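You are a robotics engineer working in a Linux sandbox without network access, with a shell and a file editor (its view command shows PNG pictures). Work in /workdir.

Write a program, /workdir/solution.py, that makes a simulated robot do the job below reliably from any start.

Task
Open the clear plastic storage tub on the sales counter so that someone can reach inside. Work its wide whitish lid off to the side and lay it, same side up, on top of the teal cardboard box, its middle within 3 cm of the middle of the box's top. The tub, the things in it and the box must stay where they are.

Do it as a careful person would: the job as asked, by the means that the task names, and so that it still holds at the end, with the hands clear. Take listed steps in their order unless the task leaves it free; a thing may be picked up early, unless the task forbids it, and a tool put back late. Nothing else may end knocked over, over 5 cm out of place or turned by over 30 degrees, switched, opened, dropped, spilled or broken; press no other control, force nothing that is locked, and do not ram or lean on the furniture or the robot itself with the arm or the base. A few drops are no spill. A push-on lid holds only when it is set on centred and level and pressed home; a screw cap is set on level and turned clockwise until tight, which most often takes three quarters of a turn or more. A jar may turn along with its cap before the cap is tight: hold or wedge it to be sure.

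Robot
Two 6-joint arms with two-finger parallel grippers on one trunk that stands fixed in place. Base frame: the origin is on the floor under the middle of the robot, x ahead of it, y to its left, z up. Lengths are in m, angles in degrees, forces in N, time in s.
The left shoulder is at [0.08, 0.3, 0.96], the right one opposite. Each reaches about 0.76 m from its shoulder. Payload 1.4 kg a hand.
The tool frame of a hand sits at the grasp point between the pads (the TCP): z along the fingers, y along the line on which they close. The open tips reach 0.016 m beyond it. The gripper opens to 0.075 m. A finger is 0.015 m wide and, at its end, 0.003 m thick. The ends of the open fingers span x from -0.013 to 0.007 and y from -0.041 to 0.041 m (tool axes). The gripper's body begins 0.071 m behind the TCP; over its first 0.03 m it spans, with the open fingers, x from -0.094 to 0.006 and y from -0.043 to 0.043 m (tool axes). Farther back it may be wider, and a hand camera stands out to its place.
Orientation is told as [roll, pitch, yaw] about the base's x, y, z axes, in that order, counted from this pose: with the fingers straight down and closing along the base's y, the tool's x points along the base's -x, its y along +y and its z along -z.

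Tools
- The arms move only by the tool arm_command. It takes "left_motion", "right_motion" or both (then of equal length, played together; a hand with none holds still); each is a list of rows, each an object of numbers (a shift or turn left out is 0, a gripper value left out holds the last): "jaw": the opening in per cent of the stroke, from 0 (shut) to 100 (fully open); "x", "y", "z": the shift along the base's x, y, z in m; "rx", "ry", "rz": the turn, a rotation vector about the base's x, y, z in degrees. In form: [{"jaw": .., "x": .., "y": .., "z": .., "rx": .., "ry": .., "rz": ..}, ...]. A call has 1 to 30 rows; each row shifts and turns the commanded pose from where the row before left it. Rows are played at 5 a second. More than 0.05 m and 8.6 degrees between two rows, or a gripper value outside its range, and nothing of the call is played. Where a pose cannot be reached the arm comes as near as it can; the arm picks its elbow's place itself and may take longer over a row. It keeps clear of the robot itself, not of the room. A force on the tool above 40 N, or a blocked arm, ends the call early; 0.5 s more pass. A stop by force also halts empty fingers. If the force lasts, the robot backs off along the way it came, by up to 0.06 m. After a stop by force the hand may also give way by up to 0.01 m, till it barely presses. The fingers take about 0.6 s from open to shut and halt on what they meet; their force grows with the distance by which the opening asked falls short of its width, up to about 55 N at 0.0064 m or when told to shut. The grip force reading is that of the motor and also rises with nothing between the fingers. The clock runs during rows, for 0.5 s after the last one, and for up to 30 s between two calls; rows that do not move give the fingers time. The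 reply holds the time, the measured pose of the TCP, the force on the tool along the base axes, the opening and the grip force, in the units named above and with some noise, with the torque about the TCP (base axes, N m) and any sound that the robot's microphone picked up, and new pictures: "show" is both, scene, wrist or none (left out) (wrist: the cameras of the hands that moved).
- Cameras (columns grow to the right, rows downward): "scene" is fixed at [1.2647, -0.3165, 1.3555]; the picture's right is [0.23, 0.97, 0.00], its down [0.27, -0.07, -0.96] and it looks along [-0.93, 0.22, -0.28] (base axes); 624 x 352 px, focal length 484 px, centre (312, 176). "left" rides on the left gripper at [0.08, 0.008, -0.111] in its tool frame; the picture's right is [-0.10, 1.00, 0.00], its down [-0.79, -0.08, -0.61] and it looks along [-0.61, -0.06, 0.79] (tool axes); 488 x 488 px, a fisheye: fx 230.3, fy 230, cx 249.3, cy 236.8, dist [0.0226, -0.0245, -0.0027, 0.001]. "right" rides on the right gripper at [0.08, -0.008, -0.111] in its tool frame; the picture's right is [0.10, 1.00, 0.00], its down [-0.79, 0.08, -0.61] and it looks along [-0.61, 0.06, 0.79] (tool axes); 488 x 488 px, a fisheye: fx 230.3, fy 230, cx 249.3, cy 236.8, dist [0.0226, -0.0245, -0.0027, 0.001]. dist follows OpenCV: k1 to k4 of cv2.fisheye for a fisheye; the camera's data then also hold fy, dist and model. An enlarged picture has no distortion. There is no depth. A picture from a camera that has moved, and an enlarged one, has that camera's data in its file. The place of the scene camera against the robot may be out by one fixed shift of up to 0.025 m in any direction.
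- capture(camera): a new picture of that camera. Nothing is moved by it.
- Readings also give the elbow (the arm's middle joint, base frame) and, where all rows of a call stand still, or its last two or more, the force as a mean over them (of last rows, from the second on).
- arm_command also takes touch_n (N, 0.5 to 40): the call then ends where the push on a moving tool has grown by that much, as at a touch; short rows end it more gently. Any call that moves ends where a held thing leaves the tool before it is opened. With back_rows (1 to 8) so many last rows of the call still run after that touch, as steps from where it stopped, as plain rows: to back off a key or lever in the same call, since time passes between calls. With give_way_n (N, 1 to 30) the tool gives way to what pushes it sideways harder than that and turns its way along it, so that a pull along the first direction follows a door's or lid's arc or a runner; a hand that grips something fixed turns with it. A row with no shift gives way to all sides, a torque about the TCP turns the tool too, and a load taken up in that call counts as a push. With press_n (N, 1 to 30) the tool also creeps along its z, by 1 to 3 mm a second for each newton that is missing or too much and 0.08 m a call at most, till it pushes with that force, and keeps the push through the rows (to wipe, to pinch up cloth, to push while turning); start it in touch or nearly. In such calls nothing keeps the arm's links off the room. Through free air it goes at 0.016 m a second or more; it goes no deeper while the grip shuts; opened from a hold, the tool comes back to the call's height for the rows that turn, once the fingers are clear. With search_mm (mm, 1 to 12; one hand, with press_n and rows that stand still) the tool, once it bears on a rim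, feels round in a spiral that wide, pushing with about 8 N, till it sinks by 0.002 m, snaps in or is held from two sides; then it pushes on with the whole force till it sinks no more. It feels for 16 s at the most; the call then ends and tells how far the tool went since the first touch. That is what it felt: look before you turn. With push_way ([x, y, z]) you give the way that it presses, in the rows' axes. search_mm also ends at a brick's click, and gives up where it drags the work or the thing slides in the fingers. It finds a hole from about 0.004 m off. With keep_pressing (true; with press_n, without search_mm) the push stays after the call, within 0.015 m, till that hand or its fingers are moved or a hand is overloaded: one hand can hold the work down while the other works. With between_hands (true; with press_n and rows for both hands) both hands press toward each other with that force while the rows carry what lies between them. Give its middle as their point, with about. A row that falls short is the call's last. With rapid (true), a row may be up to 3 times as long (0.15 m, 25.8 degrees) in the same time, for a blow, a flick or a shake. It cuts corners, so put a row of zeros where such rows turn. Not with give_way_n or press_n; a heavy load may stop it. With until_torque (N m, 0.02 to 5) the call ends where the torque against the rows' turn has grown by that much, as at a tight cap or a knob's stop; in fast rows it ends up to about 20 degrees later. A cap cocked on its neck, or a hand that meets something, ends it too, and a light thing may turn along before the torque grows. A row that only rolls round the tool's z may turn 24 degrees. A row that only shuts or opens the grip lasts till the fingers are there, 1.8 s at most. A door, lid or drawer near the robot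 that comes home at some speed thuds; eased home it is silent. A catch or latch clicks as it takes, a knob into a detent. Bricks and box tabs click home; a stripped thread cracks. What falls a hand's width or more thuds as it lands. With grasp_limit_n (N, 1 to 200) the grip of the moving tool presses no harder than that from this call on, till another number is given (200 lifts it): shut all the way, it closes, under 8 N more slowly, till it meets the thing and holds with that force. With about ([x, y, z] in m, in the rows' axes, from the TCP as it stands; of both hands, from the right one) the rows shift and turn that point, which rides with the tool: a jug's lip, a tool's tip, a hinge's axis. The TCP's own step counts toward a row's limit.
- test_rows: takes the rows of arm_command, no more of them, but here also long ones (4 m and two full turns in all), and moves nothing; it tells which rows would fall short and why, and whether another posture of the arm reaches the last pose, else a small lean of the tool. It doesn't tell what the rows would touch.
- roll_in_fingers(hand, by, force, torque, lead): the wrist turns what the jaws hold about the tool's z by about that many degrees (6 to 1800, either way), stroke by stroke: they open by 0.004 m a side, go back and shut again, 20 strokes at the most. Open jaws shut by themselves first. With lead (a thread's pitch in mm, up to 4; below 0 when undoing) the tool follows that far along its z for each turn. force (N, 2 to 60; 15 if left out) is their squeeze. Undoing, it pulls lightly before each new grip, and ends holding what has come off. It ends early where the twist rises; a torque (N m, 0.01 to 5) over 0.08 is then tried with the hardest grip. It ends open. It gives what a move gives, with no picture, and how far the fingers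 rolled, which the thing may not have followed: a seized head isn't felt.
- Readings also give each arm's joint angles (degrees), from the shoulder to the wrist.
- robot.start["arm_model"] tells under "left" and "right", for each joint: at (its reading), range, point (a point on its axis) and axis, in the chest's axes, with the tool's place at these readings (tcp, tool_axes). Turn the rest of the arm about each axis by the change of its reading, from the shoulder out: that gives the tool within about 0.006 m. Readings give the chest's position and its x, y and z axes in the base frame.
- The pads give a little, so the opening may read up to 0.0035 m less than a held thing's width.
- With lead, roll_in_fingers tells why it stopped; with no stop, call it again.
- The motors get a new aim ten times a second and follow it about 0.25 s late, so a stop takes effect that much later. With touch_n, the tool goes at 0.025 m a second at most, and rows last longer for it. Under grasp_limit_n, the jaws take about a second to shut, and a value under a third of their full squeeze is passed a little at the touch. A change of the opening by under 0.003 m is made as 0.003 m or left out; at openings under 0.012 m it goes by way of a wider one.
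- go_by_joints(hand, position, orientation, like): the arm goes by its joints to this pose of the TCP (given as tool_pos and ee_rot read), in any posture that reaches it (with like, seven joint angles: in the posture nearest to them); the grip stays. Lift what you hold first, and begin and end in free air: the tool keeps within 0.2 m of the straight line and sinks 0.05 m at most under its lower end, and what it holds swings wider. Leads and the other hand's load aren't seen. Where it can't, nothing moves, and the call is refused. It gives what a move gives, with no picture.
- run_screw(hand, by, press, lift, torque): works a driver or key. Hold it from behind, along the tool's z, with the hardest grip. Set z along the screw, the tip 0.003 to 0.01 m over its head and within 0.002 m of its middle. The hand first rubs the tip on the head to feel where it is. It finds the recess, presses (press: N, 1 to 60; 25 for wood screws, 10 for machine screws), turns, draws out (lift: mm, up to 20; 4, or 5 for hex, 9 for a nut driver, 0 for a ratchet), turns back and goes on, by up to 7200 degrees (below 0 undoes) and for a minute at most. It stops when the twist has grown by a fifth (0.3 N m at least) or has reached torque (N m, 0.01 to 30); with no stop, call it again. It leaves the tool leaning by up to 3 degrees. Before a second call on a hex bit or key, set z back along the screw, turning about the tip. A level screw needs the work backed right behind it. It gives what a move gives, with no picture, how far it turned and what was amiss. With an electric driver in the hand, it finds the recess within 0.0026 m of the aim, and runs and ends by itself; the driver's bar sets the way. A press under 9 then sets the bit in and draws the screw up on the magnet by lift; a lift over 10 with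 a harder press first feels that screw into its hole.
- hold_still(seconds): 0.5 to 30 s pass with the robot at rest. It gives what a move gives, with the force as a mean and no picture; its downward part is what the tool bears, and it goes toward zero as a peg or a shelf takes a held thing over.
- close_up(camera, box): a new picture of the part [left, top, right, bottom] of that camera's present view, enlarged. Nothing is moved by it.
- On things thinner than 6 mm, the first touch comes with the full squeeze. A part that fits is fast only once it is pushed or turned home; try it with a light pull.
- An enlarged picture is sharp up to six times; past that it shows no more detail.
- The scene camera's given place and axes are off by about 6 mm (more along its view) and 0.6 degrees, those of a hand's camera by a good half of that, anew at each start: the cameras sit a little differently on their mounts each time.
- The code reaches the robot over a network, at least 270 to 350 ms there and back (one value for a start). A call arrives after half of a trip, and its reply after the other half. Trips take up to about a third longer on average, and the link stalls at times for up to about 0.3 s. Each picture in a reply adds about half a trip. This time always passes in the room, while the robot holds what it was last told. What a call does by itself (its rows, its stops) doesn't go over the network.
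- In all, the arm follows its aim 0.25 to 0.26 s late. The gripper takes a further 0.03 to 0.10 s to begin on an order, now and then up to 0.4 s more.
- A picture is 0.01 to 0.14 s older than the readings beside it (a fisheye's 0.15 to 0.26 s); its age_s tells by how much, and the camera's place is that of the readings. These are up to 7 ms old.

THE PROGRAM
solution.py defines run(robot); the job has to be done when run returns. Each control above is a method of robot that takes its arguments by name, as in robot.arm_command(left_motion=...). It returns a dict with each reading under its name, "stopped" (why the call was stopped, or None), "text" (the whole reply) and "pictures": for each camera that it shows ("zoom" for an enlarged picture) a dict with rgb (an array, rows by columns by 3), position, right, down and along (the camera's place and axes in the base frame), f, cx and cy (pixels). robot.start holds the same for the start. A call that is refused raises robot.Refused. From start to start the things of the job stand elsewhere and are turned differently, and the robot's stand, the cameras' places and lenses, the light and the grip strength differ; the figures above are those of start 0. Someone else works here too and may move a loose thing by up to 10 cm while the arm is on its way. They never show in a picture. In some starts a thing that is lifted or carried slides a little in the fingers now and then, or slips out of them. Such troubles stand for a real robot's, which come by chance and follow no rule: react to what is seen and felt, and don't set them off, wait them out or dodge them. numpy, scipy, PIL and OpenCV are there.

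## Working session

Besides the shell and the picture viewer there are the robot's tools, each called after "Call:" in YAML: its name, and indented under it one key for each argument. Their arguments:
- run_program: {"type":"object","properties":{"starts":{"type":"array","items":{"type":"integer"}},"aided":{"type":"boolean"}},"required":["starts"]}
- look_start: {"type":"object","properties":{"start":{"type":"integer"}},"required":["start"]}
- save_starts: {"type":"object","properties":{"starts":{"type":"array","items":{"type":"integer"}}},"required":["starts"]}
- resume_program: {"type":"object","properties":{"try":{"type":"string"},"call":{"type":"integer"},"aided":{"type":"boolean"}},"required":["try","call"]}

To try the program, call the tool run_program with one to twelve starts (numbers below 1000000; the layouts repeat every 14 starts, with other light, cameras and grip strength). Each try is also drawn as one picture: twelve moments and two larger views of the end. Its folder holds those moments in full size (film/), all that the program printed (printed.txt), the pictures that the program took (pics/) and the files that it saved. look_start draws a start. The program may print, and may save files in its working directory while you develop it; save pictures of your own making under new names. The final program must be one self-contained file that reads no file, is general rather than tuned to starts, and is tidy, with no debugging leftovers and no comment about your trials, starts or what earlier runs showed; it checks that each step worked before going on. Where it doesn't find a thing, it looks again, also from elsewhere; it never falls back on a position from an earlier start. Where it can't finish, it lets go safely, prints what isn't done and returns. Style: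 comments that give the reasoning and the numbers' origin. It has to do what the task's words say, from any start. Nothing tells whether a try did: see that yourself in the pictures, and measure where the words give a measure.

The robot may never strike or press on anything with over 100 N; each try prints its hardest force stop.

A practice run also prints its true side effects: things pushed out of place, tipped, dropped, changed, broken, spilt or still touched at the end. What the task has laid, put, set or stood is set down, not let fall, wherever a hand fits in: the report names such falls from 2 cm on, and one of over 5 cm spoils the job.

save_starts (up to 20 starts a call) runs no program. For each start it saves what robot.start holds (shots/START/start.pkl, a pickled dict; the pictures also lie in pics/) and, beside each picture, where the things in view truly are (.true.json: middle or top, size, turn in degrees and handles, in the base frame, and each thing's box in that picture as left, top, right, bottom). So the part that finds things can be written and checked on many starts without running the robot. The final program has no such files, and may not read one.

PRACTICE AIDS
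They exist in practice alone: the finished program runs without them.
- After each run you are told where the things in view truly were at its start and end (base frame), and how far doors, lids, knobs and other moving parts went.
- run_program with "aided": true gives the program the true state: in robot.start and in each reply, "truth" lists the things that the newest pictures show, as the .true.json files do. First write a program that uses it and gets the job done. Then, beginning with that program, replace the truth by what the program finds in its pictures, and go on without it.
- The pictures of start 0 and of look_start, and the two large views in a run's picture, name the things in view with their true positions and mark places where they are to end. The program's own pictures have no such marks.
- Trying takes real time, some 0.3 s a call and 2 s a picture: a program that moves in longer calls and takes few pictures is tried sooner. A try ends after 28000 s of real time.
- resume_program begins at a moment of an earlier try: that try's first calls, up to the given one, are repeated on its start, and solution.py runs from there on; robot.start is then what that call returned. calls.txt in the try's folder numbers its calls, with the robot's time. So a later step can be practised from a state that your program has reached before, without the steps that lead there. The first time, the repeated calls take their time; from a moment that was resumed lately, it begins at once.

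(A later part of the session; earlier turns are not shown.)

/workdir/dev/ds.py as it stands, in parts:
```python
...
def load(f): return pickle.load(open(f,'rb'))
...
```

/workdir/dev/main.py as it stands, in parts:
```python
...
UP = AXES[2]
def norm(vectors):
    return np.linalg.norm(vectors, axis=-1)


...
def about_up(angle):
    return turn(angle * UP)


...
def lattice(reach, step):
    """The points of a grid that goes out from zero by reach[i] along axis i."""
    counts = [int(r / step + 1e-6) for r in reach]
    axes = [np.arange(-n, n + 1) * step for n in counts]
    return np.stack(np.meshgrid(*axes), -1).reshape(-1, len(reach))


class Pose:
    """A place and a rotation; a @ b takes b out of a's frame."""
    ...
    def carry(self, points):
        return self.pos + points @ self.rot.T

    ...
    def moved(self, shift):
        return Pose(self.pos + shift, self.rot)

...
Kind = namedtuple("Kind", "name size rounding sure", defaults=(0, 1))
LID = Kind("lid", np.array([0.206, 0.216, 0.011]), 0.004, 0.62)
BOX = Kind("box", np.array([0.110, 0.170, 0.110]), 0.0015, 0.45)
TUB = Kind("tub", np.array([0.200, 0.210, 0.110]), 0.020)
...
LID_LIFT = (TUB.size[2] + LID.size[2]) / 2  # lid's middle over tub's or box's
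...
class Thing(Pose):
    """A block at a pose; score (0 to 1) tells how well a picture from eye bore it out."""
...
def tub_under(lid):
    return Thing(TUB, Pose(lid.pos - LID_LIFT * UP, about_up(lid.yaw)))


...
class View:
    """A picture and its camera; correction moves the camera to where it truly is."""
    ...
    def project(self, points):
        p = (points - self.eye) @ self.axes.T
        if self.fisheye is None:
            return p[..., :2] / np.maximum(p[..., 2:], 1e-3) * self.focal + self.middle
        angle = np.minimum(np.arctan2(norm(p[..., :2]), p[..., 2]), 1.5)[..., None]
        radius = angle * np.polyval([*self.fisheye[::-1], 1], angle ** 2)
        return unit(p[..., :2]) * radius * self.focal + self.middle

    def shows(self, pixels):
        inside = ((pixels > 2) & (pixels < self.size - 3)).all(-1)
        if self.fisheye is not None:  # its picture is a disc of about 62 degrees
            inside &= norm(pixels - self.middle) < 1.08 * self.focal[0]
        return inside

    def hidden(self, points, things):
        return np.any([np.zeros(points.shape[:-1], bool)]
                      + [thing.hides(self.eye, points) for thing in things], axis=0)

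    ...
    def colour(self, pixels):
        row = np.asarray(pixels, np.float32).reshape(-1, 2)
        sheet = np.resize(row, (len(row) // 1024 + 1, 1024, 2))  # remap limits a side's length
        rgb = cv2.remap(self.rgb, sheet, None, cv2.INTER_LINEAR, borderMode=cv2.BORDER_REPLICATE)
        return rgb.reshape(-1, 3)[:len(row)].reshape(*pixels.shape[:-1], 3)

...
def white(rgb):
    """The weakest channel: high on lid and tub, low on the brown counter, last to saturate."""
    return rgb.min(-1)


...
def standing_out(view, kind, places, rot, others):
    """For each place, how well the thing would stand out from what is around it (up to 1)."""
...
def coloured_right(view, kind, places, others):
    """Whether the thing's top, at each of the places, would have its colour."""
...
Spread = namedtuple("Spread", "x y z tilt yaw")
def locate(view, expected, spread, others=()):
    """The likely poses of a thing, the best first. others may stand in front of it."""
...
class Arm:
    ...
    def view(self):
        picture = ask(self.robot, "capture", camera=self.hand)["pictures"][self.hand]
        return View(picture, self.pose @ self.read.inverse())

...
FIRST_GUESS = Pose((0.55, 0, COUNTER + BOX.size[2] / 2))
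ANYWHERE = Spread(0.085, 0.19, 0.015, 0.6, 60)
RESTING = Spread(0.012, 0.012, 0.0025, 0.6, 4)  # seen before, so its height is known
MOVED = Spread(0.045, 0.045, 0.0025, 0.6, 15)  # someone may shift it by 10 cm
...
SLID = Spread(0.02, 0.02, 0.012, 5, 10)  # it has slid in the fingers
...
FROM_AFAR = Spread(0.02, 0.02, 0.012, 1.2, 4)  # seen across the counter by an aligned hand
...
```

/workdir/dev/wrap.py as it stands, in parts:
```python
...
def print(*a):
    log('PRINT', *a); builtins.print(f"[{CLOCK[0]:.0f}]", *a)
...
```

View /workdir/runs/026_start4204/pics/029_scene.png

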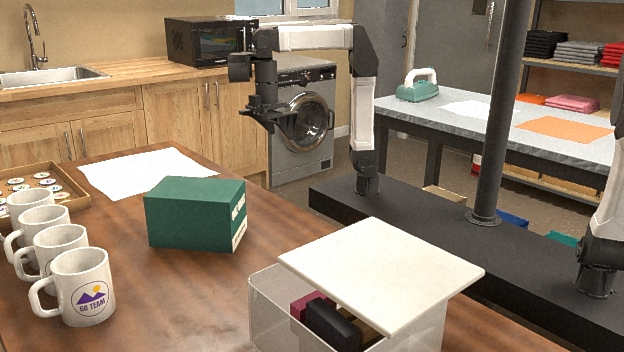

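View /workdir/runs/026_start4204/pics/059_zoom.png

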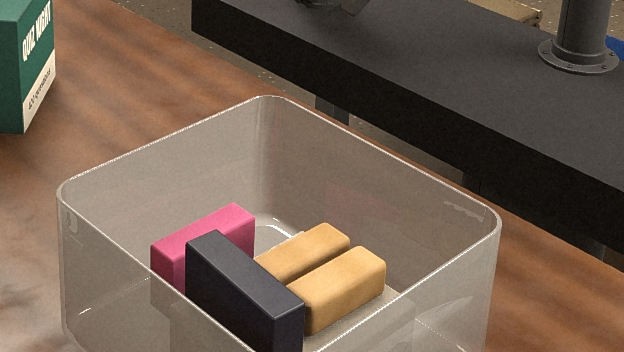

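```bash
cd /workdir; cat runs/025_start4202/calls.txt | cut -c1-140 | head -90; cat runs/025_start4202/printed.txt
```

```text
1 0.2 s capture
2 2.6 s close_up
3 4.2 s capture
4 6.5 s close_up
5 13.9 s arm_command
6 17.4 s arm_command
7 17.8 s capture
8 18.3 s close_up
9 22.1 s arm_command
10 22.5 s close_up
11 24.9 s arm_command
12 25.9 s arm_command
13 27.4 s arm_command
14 28.9 s arm_command
15 30.2 s arm_command
16 33.1 s arm_command
17 33.4 s close_up
18 35.8 s arm_command
19 36.2 s close_up
20 38.7 s arm_command
21 40.2 s arm_command
22 44.0 s arm_command
23 44.3 s close_up
24 45.5 s close_up
25 46.8 s capture
26 52.4 s arm_command
27 56.4 s arm_command
28 56.8 s capture
29 57.3 s close_up
30 60.7 s arm_command
31 61.0 s capture
32 61.6 s close_up
33 65.0 s arm_command
34 65.4 s capture
35 65.9 s close_up
36 69.1 s arm_command
37 69.4 s capture
38 70.0 s close_up
39 72.4 s close_up
40 78.8 s arm_command
41 79.2 s close_up
42 82.0 s arm_command
43 82.4 s close_up
44 86.0 s arm_command
45 87.2 s arm_command
46 88.5 s arm_command
47 90.6 s arm_command
48 92.4 s arm_command
49 92.7 s close_up
50 94.1 s close_up
51 95.7 s capture
52 101.8 s arm_command
53 103.0 s arm_command
54 103.4 s close_up
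55 104.8 s close_up
56 107.3 s arm_command
57 107.7 s close_up
58 109.1 s close_up
59 111.6 s arm_command
60 112.9 s arm_command
61 114.2 s arm_command
62 115.5 s arm_command
63 116.7 s arm_command
64 118.0 s arm_command
65 118.4 s close_up
66 119.8 s close_up
67 122.0 s arm_command
68 123.4 s arm_command
69 124.5 s arm_command
70 126.6 s arm_command
71 128.7 s arm_command
72 132.8 s arm_command
73 133.1 s close_up
74 134.3 s close_up
75 135.6 s capture
Done: the lid lies on the box, 4 mm from its middle.
```

```bash
cd /workdir; cat dev/mont.py | head -30; ls runs | wc -l; ls runs/*/data.pkl | wc -l; ls runs | cut -d_ -f1 | uniq -c | tr '\n' ' '; cat > dev/u1.py <<'E'
import glob, re, sys, cv2, numpy as np
ims=[]
for d in sorted(glob.glob('runs/025_*'))+sorted(glob.glob('runs/023_*')):
    sc=sorted(glob.glob(d+'/pics/*_scene.png'))
    # 4th scene picture = after the slide
    n=int(sc[3].split('/')[-1][:3])
    z=[p for p in sorted(glob.glob(d+'/pics/*_zoom.png')) if int(p.split('/')[-1][:3])==n-2]
    if not z: print(d,'none'); continue
    im=cv2.resize(cv2.imread(z[0]),(416,235),interpolation=cv2.INTER_AREA)
    cv2.putText(im,d.split('start')[1],(5,15),0,0.5,(0,255,255),1); ims.append(im)
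ims=ims[:24]
cv2.imwrite('pics/m_slid.png',np.vstack([np.hstack(ims[i:i+4]) for i in range(0,len(ims),4)]))
E
python3 dev/u1.py
```

```text
import sys,glob
from PIL import Image,ImageDraw
def mont(files,out,W=1500):
    ims=[Image.open(f).convert('RGB') for f in files]
    x=y=h=0;pos=[]
    for im in ims:
        if x+im.width>W: x=0;y+=h;h=0
        pos.append((x,y));x+=im.width;h=max(h,im.height)
    M=Image.new('RGB',(W,y+h))
    for im,p,f in zip(ims,pos,files):
        M.paste(im,p);ImageDraw.Draw(M).text((p[0]+3,p[1]+3),'/'.join(f.split('/')[-3::2]),fill=(255,255,0))
    M.save(out)
if __name__=='__main__': mont(sys.argv[2:],sys.argv[1])
113
71
      1 002       1 003       1 004       1 005       1 006       2 007      12 008       1 009       6 013       4 014       1 015       2 016       6 017      12 018       4 019       8 020       8 021      12 022      12 023       5 024      12 025       1 026 runs/023_start2015 none
runs/023_start500009 noneTraceback (most recent call last):
  File "/workdir/dev/u1.py", line 12, in <module>
    cv2.imwrite('pics/m_slid.png',np.vstack([np.hstack(ims[i:i+4]) for i in range(0,len(ims),4)]))
                                  ~~~~~~~~~^^^^^^^^^^^^^^^^^^^^^^^^^^^^^^^^^^^^^^^^^^^^^^^^^^^^^^
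    return _nx.concatenate(arrs, 0, dtype=dtype, casting=casting)
           ~~~~~~~~~~~~~~~^^^^^^^^^^^^^^^^^^^^^^^^^^^^^^^^^^^^^^^
ValueError: all the input array dimensions except for the concatenation axis must match exactly, but along dimension 1, the array at index 0 has size 1664 and the array at index 5 has size 832
```

View /workdir/pics/m_slid.png

```text
The path /workdir/pics/m_slid.png does not exist. Please provide a valid path.
```

```bash
cd /workdir; sed -i 's/ims=ims\[:24\]/ims=ims[:20]/' dev/u1.py; python3 dev/u1.py
```

```text
runs/023_start2015 none
runs/023_start500009 none
```

View /workdir/pics/m_slid.png

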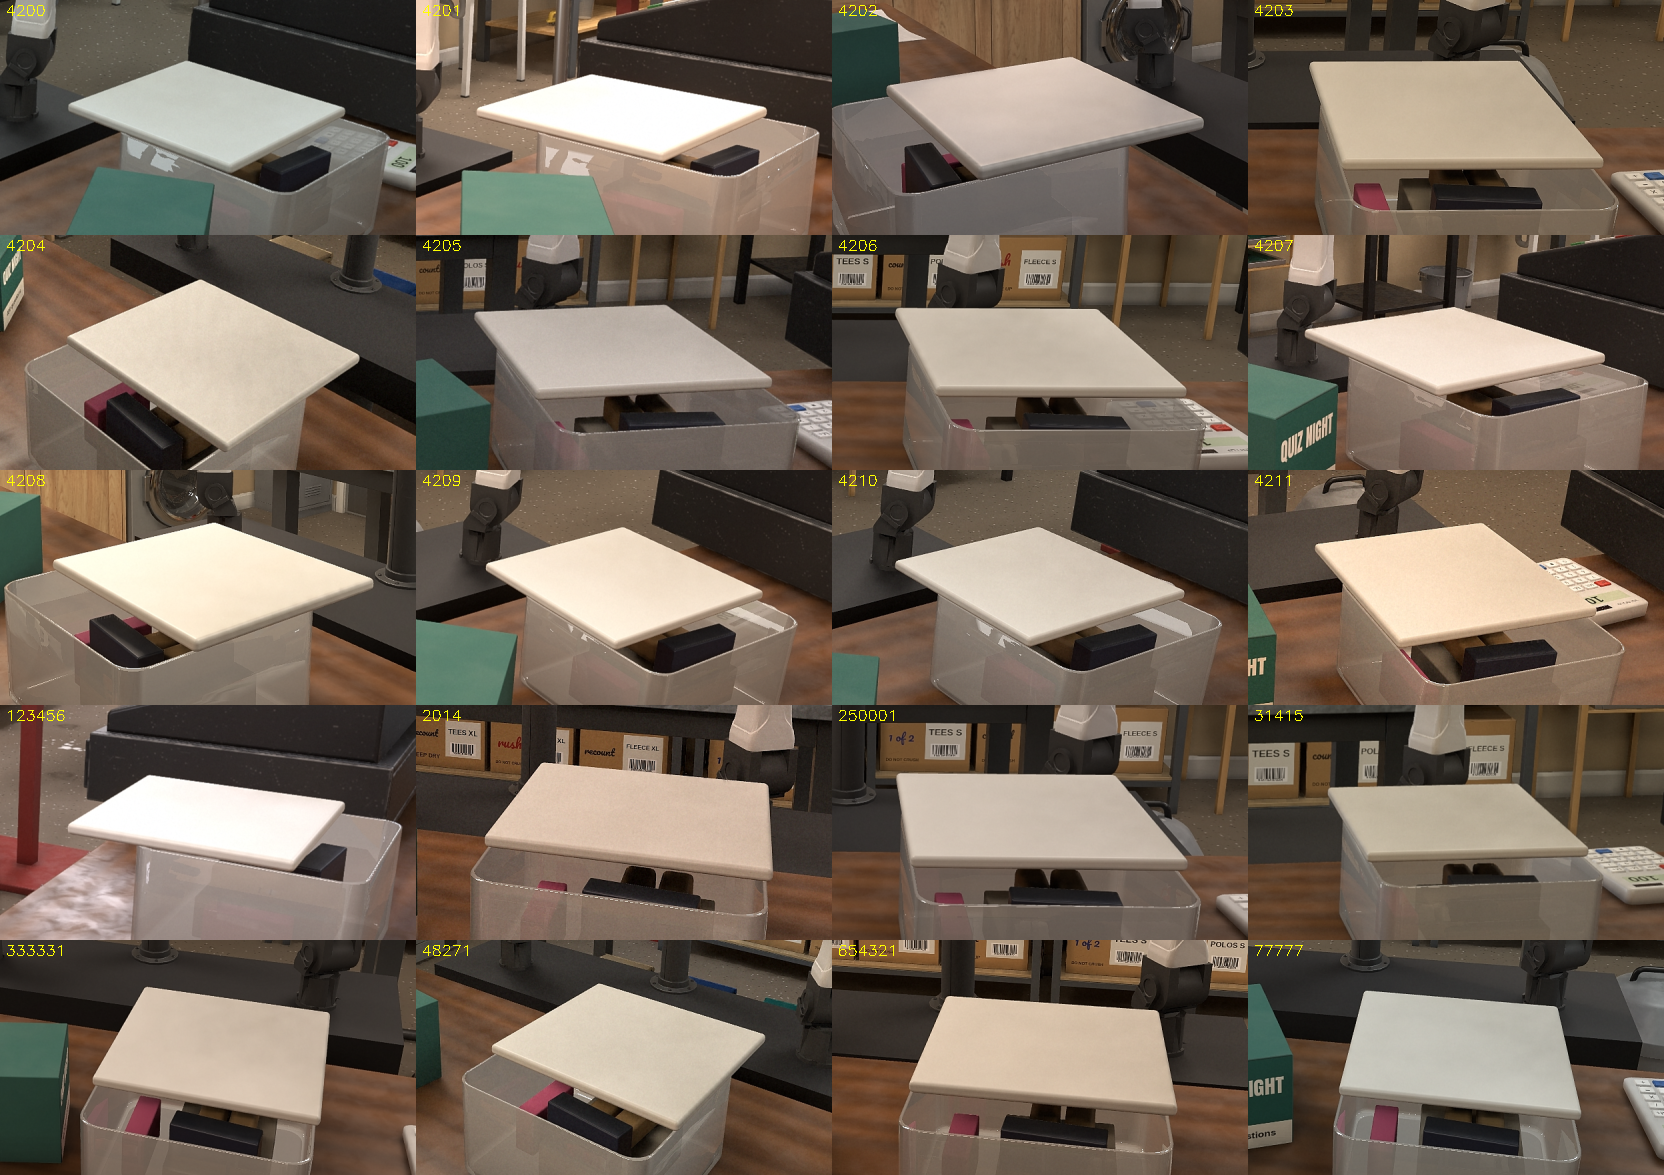

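```bash
cd /workdir; cat runs/025_start4200/pics/002_zoom.json; echo; ls runs/025_start4200/pics | grep png | tr '\n' ' '; cat > dev/u2.py <<'E'
# build a data set: scene pictures with lid/box/tub poses
import sys, glob, json, pickle, cv2, numpy as np
sys.path.insert(0,'dev')
from main import *
def pic(p):
    d=json.load(open(p[:-4]+'.json')); d['rgb']=cv2.imread(p)[...,::-1].copy(); return d
def one(d):
    P=lambda n,k: d+'/pics/%03d_%s.png'%(n,k)
    import os
    sc=[int(p.split('/')[-1][:3]) for p in sorted(glob.glob(d+'/pics/*_scene.png'))]
    if sc[:3]!=[0,1,3] or len(sc)!=6: return None
    v=lambda n,k: View(pic(P(n,k)))
    box=locate(v(1,'scene'),Thing(BOX,FIRST_GUESS),ANYWHERE)[0]
    box=locate(v(2,'zoom'),box,ANYWHERE._replace(x=.014,y=.014,z=.014))[0]
    c=locate(v(3,'scene'),Thing(LID,FIRST_GUESS.moved(LID_LIFT*UP)),ANYWHERE,[box])
    c.sort(key=lambda lid: -lid.score-0.5*standing_out(v(3,'scene'),TUB,tub_under(lid).pos[None],lid.rot,[lid,box])[0])
    lid=locate(v(4,'zoom'),c[0],ANYWHERE._replace(x=.014,y=.014,z=.014),[box])[0]
    tub=tub_under(lid)
    try:
        slid=locate(v(sc[3]-2,'zoom'),lid,MOVED,[box])[0]
        held=locate(v(sc[4]-2,'zoom'),Thing(LID,slid.moved(0.065*UP)),SLID,[box])[0]
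        end=locate(v(sc[5]-2,'zoom'),Thing(LID,Pose(box.pos+LID_LIFT*UP)),Spread(.014,.014,.008,.6,60),[box])[0]
    except Exception as e: return None
    T=lambda t:(t.pos,t.rot,t.score)
    return dict(d=d,box=T(box),tub=T(tub),closed=(T(lid),P(3,'scene'),P(4,'zoom')),slid=(T(slid),P(sc[3],'scene'),P(sc[3]-2,'zoom')),held=(T(held),P(sc[4],'scene'),P(sc[4]-2,'zoom')),end=(T(end),P(sc[5],'scene'),P(sc[5]-2,'zoom')))
if __name__=='__main__':
    from multiprocessing import Pool
    ds=sorted(glob.glob('runs/01[89]_*')+glob.glob('runs/02[235]_*')+glob.glob('runs/01[3-7]_*'))
    with Pool(2) as p: out=[o for o in p.map(one,ds) if o]
    pickle.dump(out,open('dev/tubset.pkl','wb'))
    for o in out: print(o['d'],[round(o[k][0][2],2) for k in('closed','slid','held','end')])
E
cd dev; cat part1.py part2.py > main.py; cd ..; time OMP_NUM_THREADS=1 python3 dev/u2.py
```

```text
{"position": [0.9993, -0.6937, 1.4316], "right": [0.6532, 0.7572, 0.0], "down": [0.2803, -0.2419, -0.9289], "along": [-0.7033, 0.6068, -0.3702], "f": 995.4, "cx": 104.1, "cy": -10.3, "age_s": 0.04}
000_left.png 000_right.png 000_scene.png 001_scene.png 002_zoom.png 003_scene.png 004_zoom.png 008_left.png 009_zoom.png 012_zoom.png 021_zoom.png 023_zoom.png 029_zoom.png 030_zoom.png 031_scene.png 035_right.png 036_zoom.png 037_zoom.png 040_zoom.png 042_zoom.png 050_zoom.png 051_zoom.png 052_scene.png 057_zoom.png 058_zoom.png 060_zoom.png 061_zoom.png 069_zoom.png 070_zoom.png 079_zoom.png 080_zoom.png 081_scene.png runs/017_start100 [np.float64(0.99), np.float64(0.24), np.float64(0.78), np.float64(0.99)]
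runs/017_start102 [np.float64(0.97), np.float64(0.98), np.float64(0.76), np.float64(0.92)]
runs/017_start103 [np.float64(0.93), np.float64(0.96), np.float64(0.93), np.float64(0.99)]
runs/017_start110 [np.float64(0.99), np.float64(0.98), np.float64(0.97), np.float64(0.99)]
runs/018_start1001 [np.float64(0.94), np.float64(0.93), np.float64(0.94), np.float64(0.95)]
runs/018_start1003 [np.float64(0.99), np.float64(0.98), np.float64(0.88), np.float64(0.97)]
runs/018_start1004 [np.float64(0.92), np.float64(0.94), np.float64(0.9), np.float64(0.97)]
runs/018_start1005 [np.float64(0.95), np.float64(0.93), np.float64(0.93), np.float64(0.98)]
runs/018_start1006 [np.float64(0.97), np.float64(0.95), np.float64(0.92), np.float64(0.98)]
runs/018_start1007 [np.float64(0.96), np.float64(0.93), np.float64(0.92), np.float64(0.98)]
runs/018_start1008 [np.float64(0.98), np.float64(0.97), np.float64(0.94), np.float64(0.98)]
runs/018_start1010 [np.float64(0.95), np.float64(0.98), np.float64(0.94), np.float64(0.98)]
runs/018_start1011 [np.float64(0.95), np.float64(0.98), np.float64(0.89), np.float64(0.98)]
runs/019_start1100 [np.float64(0.98), np.float64(0.98), np.float64(0.88), np.float64(0.98)]
runs/019_start1101 [np.float64(0.98), np.float64(0.98), np.float64(0.93), np.float64(0.99)]
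runs/019_start1102 [np.float64(0.93), np.float64(0.91), np.float64(0.91), np.float64(0.97)]
runs/019_start1103 [np.float64(0.92), np.float64(0.9), np.float64(0.93), np.float64(0.95)]
runs/022_start2002 [np.float64(0.99), np.float64(0.98), np.float64(0.96), np.float64(0.98)]
runs/022_start2003 [np.float64(0.99), np.float64(0.98), np.float64(0.94), np.float64(0.99)]
runs/022_start2005 [np.float64(0.98), np.float64(0.97), np.float64(0.96), np.float64(0.98)]
runs/022_start2007 [np.float64(0.98), np.float64(0.97), np.float64(0.89), np.float64(0.98)]
runs/022_start2008 [np.float64(0.97), np.float64(0.97), np.float64(0.93), np.float64(0.99)]
runs/022_start2010 [np.float64(0.99), np.float64(0.98), np.float64(0.97), np.float64(0.84)]
runs/022_start2011 [np.float64(0.98), np.float64(0.96), np.float64(0.87), np.float64(0.97)]
runs/022_start2012 [np.float64(0.98), np.float64(0.98), np.float64(0.9), np.float64(0.99)]
runs/022_start2013 [np.float64(0.99), np.float64(0.98), np.float64(0.96), np.float64(0.99)]
runs/023_start123456 [np.float64(0.98), np.float64(0.98), np.float64(0.9), np.float64(0.99)]
runs/023_start2014 [np.float64(0.99), np.float64(0.98), np.float64(0.96), np.float64(0.99)]
runs/023_start250001 [np.float64(0.97), np.float64(0.96), np.float64(0.92), np.float64(0.99)]
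runs/023_start31415 [np.float64(0.89), np.float64(0.96), np.float64(0.91), np.float64(0.95)]
runs/023_start333331 [np.float64(0.99), np.float64(0.98), np.float64(0.96), np.float64(0.99)]
runs/023_start48271 [np.float64(0.99), np.float64(0.96), np.float64(0.97), np.float64(0.98)]
runs/023_start654321 [np.float64(0.99), np.float64(0.98), np.float64(0.97), np.float64(0.98)]
runs/023_start77777 [np.float64(0.99), np.float64(0.98), np.float64(0.99), np.float64(0.99)]
runs/023_start808080 [np.float64(0.96), np.float64(0.95), np.float64(0.9), np.float64(0.99)]
runs/023_start999983 [np.float64(0.97), np.float64(0.98), np.float64(0.86), np.float64(0.98)]
runs/025_start4200 [np.float64(0.97), np.float64(0.96), np.float64(0.88), np.float64(0.97)]
runs/025_start4201 [np.float64(0.95), np.float64(0.97), np.float64(0.9), np.float64(0.99)]
runs/025_start4202 [np.float64(0.97), np.float64(0.96), np.float64(0.94), np.float64(0.98)]
runs/025_start4203 [np.float64(0.98), np.float64(0.97), np.float64(0.91), np.float64(0.97)]
runs/025_start4205 [np.float64(0.97), np.float64(0.97), np.float64(0.89), np.float64(0.99)]
runs/025_start4206 [np.float64(0.96), np.float64(0.97), np.float64(0.91), np.float64(0.89)]
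runs/025_start4207 [np.float64(0.99), np.float64(0.96), np.float64(0.92), np.float64(0.98)]
runs/025_start4208 [np.float64(0.98), np.float64(0.98), np.float64(0.94), np.float64(0.9)]
runs/025_start4209 [np.float64(0.99), np.float64(0.98), np.float64(0.93), np.float64(0.99)]
runs/025_start4210 [np.float64(0.95), np.float64(0.97), np.float64(0.92), np.float64(0.97)]
real	6m54.945s
user	12m26.520s
sys	0m7.834s
```

```bash
cd /workdir; for d in runs/022_start200{4,6,9} runs/023_start{2015,500009} runs/018_start100{0,2,9}; do echo $d; cat $d/printed.txt; ls $d/pics | grep png | sed 's/.png//' | tr '\n' ' '; echo; done
cat > dev/u3.py <<'E'
import sys, pickle, numpy as np
sys.path.insert(0,'dev')
from u2 import *
np.set_printoptions(precision=2,suppress=True,linewidth=200)
RIM=Kind('rim',np.array([0.200,0.210,0.002]),0.001,0.5)
def one(o):
    Th=lambda k,t: Thing(k,Pose(t[0],t[1]),t[2])
    box,tub=Th(BOX,o['box']),Th(TUB,o['tub'])
    rim=Thing(RIM,tub.moved(0.054*UP))
    s=o['d'][9:].ljust(12)
    for k in ('slid','held','end'):
        lid=Th(LID,o[k][0]); v=View(pic(o[k][1])); others=[lid,box]
        c0=standing_out(v,TUB,tub.pos+lattice((.006,.006,0),.006),tub.rot,others).max()
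        places=tub.pos+lattice((.135,.135,0),.008); places=places[norm(places-tub.pos)>0.025]
        c1=max(standing_out(v,TUB,places,about_up(tub.yaw+y),others).max() for y in range(-30,31,10))
        r=locate(v,rim,RESTING,others)[0]
        f=[t for t in locate(v,rim,MOVED,others) if norm(t.pos-rim.pos)>0.025]
        s+=f" |{k} wall {c0:.2f}/{c1:.2f} rim {r.score:.2f} ({norm(r.pos-rim.pos)*1000:2.0f}) /{f[0].score if f else 0:.2f}"
    return s
if __name__=='__main__':
    from multiprocessing import Pool
    D=pickle.load(open('dev/tubset.pkl','rb'))[1:]
    with Pool(2) as p:
        for s in p.imap(one,D): print(s)
E
time OMP_NUM_THREADS=1 python3 dev/u3.py
```

```text
runs/022_start2004
Done: the lid lies on the box, 4 mm from its middle.
000_left 000_right 000_scene 001_scene 002_zoom 003_scene 004_zoom 008_left 009_zoom 012_zoom 018_zoom 021_zoom 026_zoom 027_zoom 028_scene 032_right 033_zoom 034_zoom 037_zoom 039_zoom 049_zoom 050_zoom 051_scene 055_zoom 056_zoom 059_zoom 060_zoom 067_zoom 068_zoom 077_zoom 079_zoom 080_scene 
runs/022_start2006
Done: the lid lies on the box, 8 mm from its middle.
000_left 000_right 000_scene 001_scene 002_zoom 003_scene 004_zoom 008_left 009_zoom 012_zoom 019_zoom 024_zoom 026_zoom 027_scene 031_right 032_zoom 033_zoom 036_zoom 038_zoom 047_zoom 048_zoom 049_scene 054_zoom 055_zoom 058_zoom 059_zoom 065_zoom 066_zoom 076_zoom 077_zoom 078_scene 
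runs/022_start2009
Done: the lid lies on the box, 6 mm from its middle.
000_left 000_right 000_scene 001_scene 002_zoom 003_scene 004_zoom 008_left 009_zoom 012_zoom 019_zoom 022_zoom 027_zoom 028_zoom 029_scene 033_right 034_zoom 035_zoom 038_zoom 044_zoom 052_zoom 054_zoom 055_scene 060_zoom 061_zoom 063_zoom 064_zoom 071_zoom 072_zoom 081_zoom 082_zoom 083_scene 
runs/023_start2015
Done: the lid lies on the box, 0 mm from its middle.
000_left 000_right 000_scene 001_scene 002_zoom 003_scene 004_zoom 008_left 009_zoom 012_zoom 021_zoom 023_zoom 028_zoom 030_zoom 031_scene 035_right 036_zoom 037_zoom 040_zoom 042_zoom 050_zoom 051_zoom 052_scene 056_zoom 057_zoom 060_zoom 062_zoom 069_zoom 070_zoom 080_zoom 081_zoom 082_scene 
runs/023_start500009
Done: the lid lies on the box, 3 mm from its middle.
000_left 000_right 000_scene 001_scene 002_zoom 003_scene 004_zoom 008_left 009_zoom 012_zoom 021_zoom 023_zoom 028_zoom 030_zoom 031_scene 035_right 036_zoom 037_zoom 040_zoom 042_zoom 051_zoom 052_zoom 053_scene 057_zoom 058_zoom 060_zoom 061_zoom 069_zoom 070_zoom 079_zoom 080_zoom 081_scene 082_zoom 083_scene 
runs/018_start1000
[104] Done: the lid lies on the box, 1 mm from its middle.
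000_left 000_right 000_scene 001_scene 002_zoom 003_scene 004_zoom 008_left 009_zoom 012_zoom 019_zoom 024_zoom 026_zoom 027_scene 031_right 032_zoom 033_zoom 037_zoom 046_zoom 047_zoom 048_scene 053_zoom 054_zoom 057_zoom 063_zoom 064_zoom 073_zoom 074_zoom 075_scene 
runs/018_start1002
[103] Done: the lid lies on the box, 6 mm from its middle.
000_left 000_right 000_scene 001_scene 002_zoom 003_scene 004_zoom 008_left 009_zoom 012_zoom 020_zoom 023_zoom 028_zoom 029_zoom 030_scene 034_right 035_zoom 036_zoom 040_zoom 047_zoom 049_zoom 050_scene 054_zoom 055_zoom 057_zoom 064_zoom 066_zoom 075_zoom 076_zoom 077_scene 
runs/018_start1009
[102] Done: the lid lies on the box, 1 mm from its middle.
000_left 000_right 000_scene 001_scene 002_zoom 003_scene 004_zoom 008_left 009_zoom 012_zoom 021_zoom 023_zoom 028_zoom 030_zoom 031_scene 035_right 036_zoom 037_zoom 041_zoom 049_zoom 050_zoom 051_scene 055_zoom 056_zoom 058_zoom 064_zoom 065_zoom 075_zoom 076_zoom 077_scene 
start102     |slid wall 0.71/0.72 rim 0.82 ( 4) /0.70 |held wall 0.75/0.72 rim 0.87 ( 2) /0.51 |end wall 0.75/0.72 rim 0.87 ( 2) /0.48
start103     |slid wall 1.00/0.71 rim 0.75 ( 4) /0.47 |held wall 1.00/0.72 rim 0.83 ( 5) /0.61 |end wall 0.98/0.71 rim 0.83 ( 5) /0.54
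start110     |slid wall 1.00/0.84 rim 0.81 ( 1) /0.53 |held wall 1.00/0.84 rim 0.88 ( 1) /0.79 |end wall 1.00/0.84 rim 0.90 ( 0) /0.63
start1001    |slid wall 0.69/0.63 rim 0.88 ( 1) /0.66 |held wall 0.69/0.68 rim 0.80 ( 4) /0.59 |end wall 0.61/0.62 rim 0.84 ( 4) /0.60
start1003    |slid wall 0.87/0.66 rim 0.84 ( 1) /0.64 |held wall 0.86/0.79 rim 0.88 ( 2) /0.46 |end wall 0.82/0.46 rim 0.83 (12) /0.69
start1004    |slid wall 1.00/0.55 rim 0.71 (10) /0.57 |held wall 1.00/0.71 rim 0.81 ( 2) /0.56 |end wall 0.99/0.50 rim 0.78 ( 2) /0.60
start1005    |slid wall 0.97/0.47 rim 0.81 ( 0) /0.55 |held wall 0.99/0.61 rim 0.74 ( 1) /0.54 |end wall 0.88/0.41 rim 0.79 ( 1) /0.49
start1006    |slid wall 0.93/0.48 rim 0.96 ( 1) /0.65 |held wall 0.93/0.63 rim 0.93 ( 7) /0.63 |end wall 0.74/0.46 rim 0.93 ( 7) /0.57
start1007    |slid wall 0.89/0.48 rim 0.84 ( 2) /0.46 |held wall 0.89/0.54 rim 0.74 ( 1) /0.48 |end wall 0.81/0.51 rim 0.78 ( 1) /0.42
start1008    |slid wall 0.82/0.56 rim 0.81 ( 1) /0.62 |held wall 0.82/0.56 rim 0.84 ( 1) /0.64 |end wall 0.73/0.56 rim 0.86 ( 2) /0.53
start1010    |slid wall 0.86/0.49 rim 0.85 ( 2) /0.62 |held wall 0.85/0.64 rim 0.81 ( 2) /0.53 |end wall 0.69/0.55 rim 0.85 ( 2) /0.53
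start1011    |slid wall 0.95/0.50 rim 0.84 ( 2) /0.74 |held wall 0.94/0.53 rim 0.80 ( 2) /0.62 |end wall 0.72/0.50 rim 0.83 ( 2) /0.55
start1100    |slid wall 0.91/0.56 rim 0.83 ( 1) /0.58 |held wall 0.93/0.62 rim 0.74 ( 3) /0.47 |end wall 0.79/0.50 rim 0.77 ( 2) /0.47
start1101    |slid wall 0.70/0.70 rim 0.86 ( 2) /0.56 |held wall 0.75/0.70 rim 0.92 ( 1) /0.78 |end wall 0.75/0.70 rim 0.92 ( 1) /0.60
start1102    |slid wall 0.87/0.50 rim 0.82 ( 2) /0.57 |held wall 0.83/0.62 rim 0.74 ( 4) /0.50 |end wall 0.57/0.46 rim 0.77 ( 3) /0.57
start1103    |slid wall 1.00/0.59 rim 0.84 ( 2) /0.63 |held wall 1.00/0.66 rim 0.75 ( 2) /0.58 |end wall 0.99/0.52 rim 0.85 ( 2) /0.59
start2002    |slid wall 1.00/0.70 rim 0.83 ( 2) /0.57 |held wall 1.00/0.73 rim 0.86 ( 1) /0.72 |end wall 1.00/0.75 rim 0.90 ( 0) /0.70
start2003    |slid wall 0.77/0.61 rim 0.85 ( 3) /0.51 |held wall 0.77/0.61 rim 0.91 ( 2) /0.76 |end wall 0.76/0.60 rim 0.91 ( 1) /0.71
start2005    |slid wall 0.75/0.71 rim 0.86 ( 2) /0.61 |held wall 0.85/0.72 rim 0.91 ( 2) /0.74 |end wall 0.85/0.71 rim 0.88 ( 2) /0.72
start2007    |slid wall 0.78/0.53 rim 0.69 (26) /0.57 |held wall 0.78/0.60 rim 0.85 ( 5) /0.62 |end wall 0.76/0.46 rim 0.91 ( 1) /0.49
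start2008    |slid wall 0.81/0.44 rim 0.83 ( 4) /0.57 |held wall 0.80/0.49 rim 0.77 ( 5) /0.52 |end wall 0.72/0.47 rim 0.82 ( 5) /0.59
start2010    |slid wall 0.67/0.58 rim 0.82 ( 2) /0.53 |held wall 0.68/0.61 rim 0.81 ( 1) /0.61 |end wall 0.68/0.60 rim 0.87 ( 1) /0.63
start2011    |slid wall 0.75/0.68 rim 0.84 ( 1) /0.70 |held wall 0.75/0.73 rim 0.86 ( 3) /0.63 |end wall 0.74/0.62 rim 0.92 ( 2) /0.39
start2012    |slid wall 0.66/0.69 rim 0.95 ( 2) /0.77 |held wall 0.66/0.70 rim 0.87 ( 1) /0.72 |end wall 0.64/0.65 rim 0.90 ( 2) /0.57
start2013    |slid wall 0.66/0.71 rim 0.86 ( 1) /0.58 |held wall 0.76/0.73 rim 0.90 ( 0) /0.78 |end wall 0.77/0.68 rim 0.92 ( 1) /0.60
start123456  |slid wall 0.77/0.55 rim 0.88 ( 3) /0.69 |held wall 0.79/0.52 rim 0.84 ( 7) /0.61 |end wall 0.58/0.56 rim 0.86 ( 6) /0.45
start2014    |slid wall 0.61/0.66 rim 0.86 ( 1) /0.55 |held wall 0.61/0.66 rim 0.92 ( 1) /0.76 |end wall 0.61/0.67 rim 0.93 ( 0) /0.66
start250001  |slid wall 1.00/0.67 rim 0.83 ( 1) /0.53 |held wall 1.00/0.70 rim 0.90 ( 1) /0.66 |end wall 1.00/0.66 rim 0.86 ( 1) /0.61
start31415   |slid wall 1.00/0.58 rim 0.77 (16) /0.61 |held wall 1.00/0.73 rim 0.74 ( 4) /0.55 |end wall 1.00/0.56 rim 0.77 ( 5) /0.55
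start333331  |slid wall 0.99/0.67 rim 0.85 ( 1) /0.66 |held wall 1.00/0.72 rim 0.89 ( 1) /0.77 |end wall 0.99/0.70 rim 0.91 ( 0) /0.69
start48271   |slid wall 0.63/0.64 rim 0.81 ( 1) /0.54 |held wall 0.63/0.63 rim 0.84 ( 1) /0.52 |end wall 0.63/0.63 rim 0.87 ( 1) /0.45
start654321  |slid wall 1.00/0.78 rim 0.76 ( 1) /0.59 |held wall 1.00/0.77 rim 0.85 ( 1) /0.83 |end wall 1.00/0.78 rim 0.88 ( 1) /0.65
start77777   |slid wall 0.95/0.61 rim 0.81 ( 1) /0.51 |held wall 0.95/0.66 rim 0.87 ( 0) /0.79 |end wall 0.94/0.68 rim 0.90 ( 0) /0.68
start808080  |slid wall 0.89/0.59 rim 0.83 ( 1) /0.60 |held wall 0.89/0.64 rim 0.77 ( 5) /0.47 |end wall 0.84/0.60 rim 0.82 ( 1) /0.47
start999983  |slid wall 0.75/0.69 rim 0.97 ( 1) /0.64 |held wall 0.74/0.69 rim 0.94 ( 1) /0.74 |end wall 0.39/0.40 rim 0.99 ( 1) /0.63
start4200    |slid wall 0.67/0.66 rim 0.93 ( 2) /0.63 |held wall 0.73/0.68 rim 0.88 ( 2) /0.52 |end wall 0.60/0.61 rim 0.98 ( 2) /0.47
start4201    |slid wall 0.71/0.61 rim 0.83 ( 2) /0.81 |held wall 0.71/0.65 rim 0.72 (13) /0.63 |end wall 0.69/0.58 rim 0.92 ( 2) /0.63
start4202    |slid wall 0.57/0.56 rim 0.80 ( 1) /0.58 |held wall 0.57/0.55 rim 0.89 ( 1) /0.55 |end wall 0.60/0.59 rim 0.91 ( 1) /0.55
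start4203    |slid wall 0.96/0.55 rim 0.82 ( 1) /0.53 |held wall 0.97/0.61 rim 0.82 ( 0) /0.64 |end wall 0.93/0.55 rim 0.86 ( 1) /0.47
start4205    |slid wall 0.92/0.53 rim 0.84 ( 3) /0.52 |held wall 0.91/0.56 rim 0.77 ( 4) /0.53 |end wall 0.76/0.46 rim 0.79 ( 4) /0.53
start4206    |slid wall 0.95/0.47 rim 0.78 ( 4) /0.64 |held wall 0.96/0.53 rim 0.80 ( 2) /0.58 |end wall 0.92/0.53 rim 0.84 ( 2) /0.53
start4207    |slid wall 0.98/0.70 rim 0.83 ( 2) /0.62 |held wall 1.00/0.68 rim 0.79 ( 1) /0.57 |end wall 0.93/0.57 rim 0.89 ( 3) /0.64
start4208    |slid wall 0.40/0.51 rim 0.83 ( 1) /0.52 |held wall 0.40/0.47 rim 0.85 ( 1) /0.58 |end wall 0.47/0.50 rim 0.88 ( 1) /0.42
start4209    |slid wall 0.91/0.59 rim 0.82 ( 1) /0.61 |held wall 0.92/0.63 rim 0.77 ( 3) /0.54 |end wall 0.77/0.60 rim 0.87 ( 2) /0.68
start4210    |slid wall 0.99/0.63 rim 0.82 ( 3) /0.54 |held wall 0.99/0.66 rim 0.70 (16) /0.63 |end wall 0.83/0.52 rim 0.76 ( 3) /0.63
real	2m8.272s
user	4m7.676s
sys	0m0.346s
```

```bash
cd /workdir; cat > dev/u4.py <<'E'
import sys, pickle, numpy as np
sys.path.insert(0,'dev')
from u2 import *
np.set_printoptions(precision=2,suppress=True,linewidth=200)
RIM=Kind('rim',np.array([0.200,0.210,0.002]),0.001,0.5)
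def rough(view, lid, others):
    top=lid.carry(np.c_[0.4*LID.size[0]*lattice((1,1),0.2),np.full(121,LID.size[2]/2)])
    px=view.project(top); ok=view.shows(px)&~view.hidden(top,others)
    sh=white(view.colour(px))[ok]
    u=np.median(sh)
    return (np.abs(sh-u)<0.2*u).mean(), np.median(np.abs(sh-u))/u
def one(o):
    Th=lambda k,t: Thing(k,Pose(t[0],t[1]),t[2])
    box,tub=Th(BOX,o['box']),Th(TUB,o['tub'])
    closed=Th(LID,o['closed'][0])
    s=o['d'][9:].ljust(12)
    v=View(pic(o['end'][1]))
    for sp in (RESTING,FROM_AFAR):
        f=locate(v,closed,sp,[box])[0]
        s+=f" open {f.score:.2f} dz {(f.pos[2]-closed.pos[2])*1000:3.0f} col {int(coloured_right(v,LID,f.pos[None],[box])[0])} even {np.array(rough(v,f,[box]))}"
    for k in ('closed','slid','held','end'):
        lid=Th(LID,o[k][0]); v=View(pic(o[k][2]))
        s+=f" |{int(coloured_right(v,LID,lid.pos[None],[box])[0])} {rough(v,lid,[box])[0]:.2f}"
    s+=f" dz end {(o['end'][0][0][2]-closed.pos[2])*1000:.0f}"
    v=View(pic(o['closed'][1])); rim=Thing(RIM,tub.moved(0.054*UP))
    s+=f" closed false rim {locate(v,rim,MOVED,[closed,box])[0].score:.2f}"
    return s
if __name__=='__main__':
    from multiprocessing import Pool
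    D=pickle.load(open('dev/tubset.pkl','rb'))[1:]
    with Pool(2) as p:
        for s in p.imap(one,D): print(s)
E
time OMP_NUM_THREADS=1 python3 dev/u4.py
```

```text
start102     open 0.73 dz  -7 col 1 even [0.96 0.02] open 0.85 dz -13 col 1 even [0.96 0.03] |1 1.00 |1 1.00 |0 0.98 |1 1.00 dz end 4 closed false rim 0.61
start103     open 0.71 dz  -4 col 1 even [0.83 0.03] open 0.82 dz -15 col 1 even [0.84 0.03] |1 1.00 |1 1.00 |1 0.97 |1 1.00 dz end 2 closed false rim 0.57
start110     open 0.71 dz -13 col 1 even [0.94 0.02] open 0.88 dz -16 col 1 even [0.94 0.02] |1 1.00 |1 1.00 |1 0.99 |1 1.00 dz end -2 closed false rim 0.59
start1001    open 0.61 dz  -2 col 0 even [0.83 0.02] open 0.73 dz -17 col 0 even [0.81 0.02] |1 1.00 |1 1.00 |1 0.98 |1 1.00 dz end 2 closed false rim 0.56
start1003    open 0.78 dz  -5 col 0 even [0.6  0.18] open 0.83 dz  -9 col 0 even [0.6  0.18] |1 1.00 |1 1.00 |1 0.98 |1 1.00 dz end 3 closed false rim 0.61
start1004    open 0.74 dz  -2 col 1 even [0.89 0.02] open 0.73 dz  -8 col 1 even [0.88 0.02] |1 1.00 |1 1.00 |1 0.97 |1 1.00 dz end 2 closed false rim 0.62
start1005    open 0.70 dz  -3 col 1 even [0.83 0.06] open 0.76 dz -12 col 1 even [0.83 0.06] |1 1.00 |1 1.00 |1 0.97 |1 1.00 dz end 0 closed false rim 0.47
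start1006    open 0.85 dz  -5 col 1 even [0.88 0.04] open 0.93 dz -10 col 1 even [0.88 0.04] |1 1.00 |1 1.00 |1 0.99 |1 1.00 dz end 2 closed false rim 0.65
start1007    open 0.67 dz  -2 col 1 even [0.95 0.03] open 0.78 dz -13 col 1 even [0.97 0.03] |1 1.00 |1 1.00 |1 0.98 |1 1.00 dz end 3 closed false rim 0.55
start1008    open 0.78 dz  -5 col 1 even [0.86 0.03] open 0.86 dz -12 col 1 even [0.85 0.03] |1 1.00 |1 1.00 |1 0.98 |1 1.00 dz end 1 closed false rim 0.70
start1010    open 0.72 dz  -3 col 0 even [0.56 0.16] open 0.77 dz -12 col 0 even [0.57 0.15] |1 0.95 |1 1.00 |1 0.98 |1 1.00 dz end 1 closed false rim 0.65
start1011    open 0.78 dz  -4 col 1 even [0.94 0.02] open 0.83 dz -11 col 1 even [0.93 0.02] |1 1.00 |1 1.00 |1 0.98 |1 1.00 dz end -0 closed false rim 0.62
start1100    open 0.71 dz  -4 col 0 even [0.42 0.23] open 0.76 dz -10 col 0 even [0.4  0.22] |1 0.98 |1 1.00 |1 0.98 |1 1.00 dz end 0 closed false rim 0.71
start1101    open 0.78 dz -12 col 1 even [0.96 0.01] open 0.92 dz -16 col 1 even [0.96 0.01] |1 1.00 |1 1.00 |1 0.98 |1 1.00 dz end -3 closed false rim 0.49
start1102    open 0.72 dz  -3 col 1 even [0.83 0.06] open 0.77 dz -11 col 1 even [0.83 0.05] |1 0.97 |1 1.00 |1 0.98 |1 1.00 dz end -2 closed false rim 0.56
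start1103    open 0.72 dz  -3 col 0 even [0.55 0.09] open 0.84 dz -12 col 0 even [0.55 0.09] |1 1.00 |1 1.00 |1 0.98 |1 1.00 dz end -2 closed false rim 0.54
start2002    open 0.70 dz  -2 col 1 even [0.83 0.03] open 0.89 dz -19 col 0 even [0.83 0.03] |1 1.00 |1 1.00 |1 0.98 |1 1.00 dz end 4 closed false rim 0.48
start2003    open 0.70 dz  -3 col 1 even [0.94 0.01] open 0.89 dz -17 col 1 even [0.93 0.01] |1 1.00 |1 1.00 |1 0.97 |1 1.00 dz end 0 closed false rim 0.64
start2005    open 0.66 dz  -2 col 1 even [0.86 0.03] open 0.88 dz -18 col 1 even [0.88 0.02] |1 1.00 |1 1.00 |1 0.98 |1 1.00 dz end -3 closed false rim 0.52
start2007    open 0.73 dz  -5 col 0 even [0.83 0.07] open 0.78 dz  -9 col 0 even [0.81 0.07] |1 1.00 |1 1.00 |1 0.98 |1 1.00 dz end 3 closed false rim 0.57
start2008    open 0.82 dz  -3 col 0 even [0.63 0.06] open 0.84 dz  -8 col 0 even [0.64 0.07] |1 0.98 |1 1.00 |1 0.98 |1 1.00 dz end 0 closed false rim 0.51
start2010    open 0.75 dz   0 col 0 even [0.66 0.04] open 0.87 dz -14 col 0 even [0.62 0.04] |1 1.00 |1 1.00 |1 0.99 |1 1.00 dz end 1 closed false rim 0.55
start2011    open 0.70 dz  -6 col 1 even [0.74 0.02] open 0.79 dz -15 col 1 even [0.82 0.02] |1 1.00 |1 1.00 |1 0.95 |1 1.00 dz end 2 closed false rim 0.69
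start2012    open 0.80 dz  -6 col 1 even [0.83 0.02] open 0.85 dz -11 col 1 even [0.83 0.02] |1 1.00 |1 1.00 |1 0.97 |1 1.00 dz end 1 closed false rim 0.69
start2013    open 0.76 dz  -4 col 1 even [0.9  0.02] open 0.92 dz -18 col 1 even [0.92 0.02] |1 1.00 |1 1.00 |1 0.98 |1 1.00 dz end -2 closed false rim 0.58
start123456  open 0.74 dz  -7 col 1 even [0.82 0.03] open 0.85 dz -13 col 1 even [0.82 0.03] |1 1.00 |1 1.00 |1 0.97 |1 1.00 dz end -2 closed false rim 0.63
start2014    open 0.71 dz  -1 col 1 even [0.87 0.03] open 0.92 dz -16 col 1 even [0.96 0.02] |1 1.00 |1 1.00 |1 0.99 |1 1.00 dz end 1 closed false rim 0.57
start250001  open 0.66 dz  -3 col 1 even [0.96 0.02] open 0.89 dz -15 col 1 even [0.95 0.02] |1 1.00 |1 1.00 |1 0.98 |1 1.00 dz end -2 closed false rim 0.65
start31415   open 0.72 dz  -4 col 1 even [0.81 0.02] open 0.76 dz  -9 col 1 even [0.81 0.03] |1 1.00 |1 1.00 |1 0.98 |1 1.00 dz end 2 closed false rim 0.61
start333331  open 0.75 dz  -2 col 0 even [0.84 0.02] open 0.91 dz -20 col 1 even [0.83 0.02] |1 1.00 |1 1.00 |1 0.98 |1 1.00 dz end 0 closed false rim 0.56
start48271   open 0.78 dz  -1 col 1 even [0.86 0.02] open 0.90 dz -15 col 1 even [0.84 0.02] |1 1.00 |1 1.00 |1 0.98 |1 1.00 dz end 3 closed false rim 0.56
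start654321  open 0.70 dz  -2 col 1 even [0.95 0.02] open 0.87 dz -18 col 1 even [0.94 0.02] |1 1.00 |1 1.00 |1 0.98 |1 1.00 dz end 1 closed false rim 0.65
start77777   open 0.67 dz  -2 col 1 even [0.85 0.02] open 0.89 dz -20 col 1 even [0.84 0.02] |1 1.00 |1 1.00 |1 1.00 |1 1.00 dz end 1 closed false rim 0.51
start808080  open 0.75 dz  -5 col 1 even [0.81 0.03] open 0.81 dz  -9 col 1 even [0.82 0.03] |1 1.00 |1 1.00 |1 0.97 |1 1.00 dz end 3 closed false rim 0.64
start999983  open 0.51 dz  -5 col 1 even [0.94 0.01] open 0.70 dz -14 col 1 even [0.98 0.01] |1 1.00 |1 1.00 |1 0.97 |1 1.00 dz end -1 closed false rim 0.61
start4200    open 0.66 dz  -4 col 1 even [0.79 0.1 ] open 0.74 dz -15 col 1 even [0.72 0.07] |1 1.00 |1 1.00 |1 0.96 |1 1.00 dz end -1 closed false rim 0.58
start4201    open 0.86 dz  -5 col 1 even [0.86 0.05] open 0.83 dz -14 col 1 even [0.91 0.03] |1 1.00 |1 1.00 |1 0.95 |1 1.00 dz end -1 closed false rim 0.70
start4202    open 0.83 dz  -9 col 1 even [0.7  0.03] open 0.91 dz -14 col 1 even [0.71 0.03] |1 1.00 |1 1.00 |1 0.98 |1 1.00 dz end -0 closed false rim 0.63
start4203    open 0.66 dz  -4 col 1 even [0.93 0.03] open 0.85 dz -14 col 1 even [0.92 0.03] |1 1.00 |1 1.00 |1 0.97 |1 1.00 dz end 1 closed false rim 0.52
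start4205    open 0.76 dz  -4 col 1 even [0.97 0.02] open 0.84 dz -10 col 1 even [0.95 0.02] |1 1.00 |1 1.00 |1 0.98 |1 1.00 dz end 2 closed false rim 0.62
start4206    open 0.69 dz  -4 col 1 even [0.83 0.05] open 0.82 dz -14 col 1 even [0.83 0.06] |1 1.00 |1 1.00 |1 0.98 |1 1.00 dz end 3 closed false rim 0.63
start4207    open 0.83 dz  -5 col 0 even [0.8  0.05] open 0.88 dz -10 col 0 even [0.79 0.06] |1 1.00 |1 1.00 |1 0.97 |1 1.00 dz end -3 closed false rim 0.61
start4208    open 0.79 dz  -7 col 1 even [0.88 0.07] open 0.88 dz -13 col 1 even [0.87 0.07] |1 1.00 |1 1.00 |1 0.99 |1 1.00 dz end -2 closed false rim 0.59
start4209    open 0.81 dz  -4 col 0 even [0.53 0.18] open 0.88 dz -13 col 0 even [0.53 0.18] |1 1.00 |1 1.00 |1 0.98 |1 1.00 dz end -2 closed false rim 0.63
start4210    open 0.67 dz  -4 col 0 even [0.52 0.19] open 0.73 dz -11 col 0 even [0.57 0.18] |1 1.00 |1 1.00 |1 0.97 |1 1.00 dz end -3 closed false rim 0.56
real	0m49.657s
user	1m36.347s
sys	0m0.333s
```

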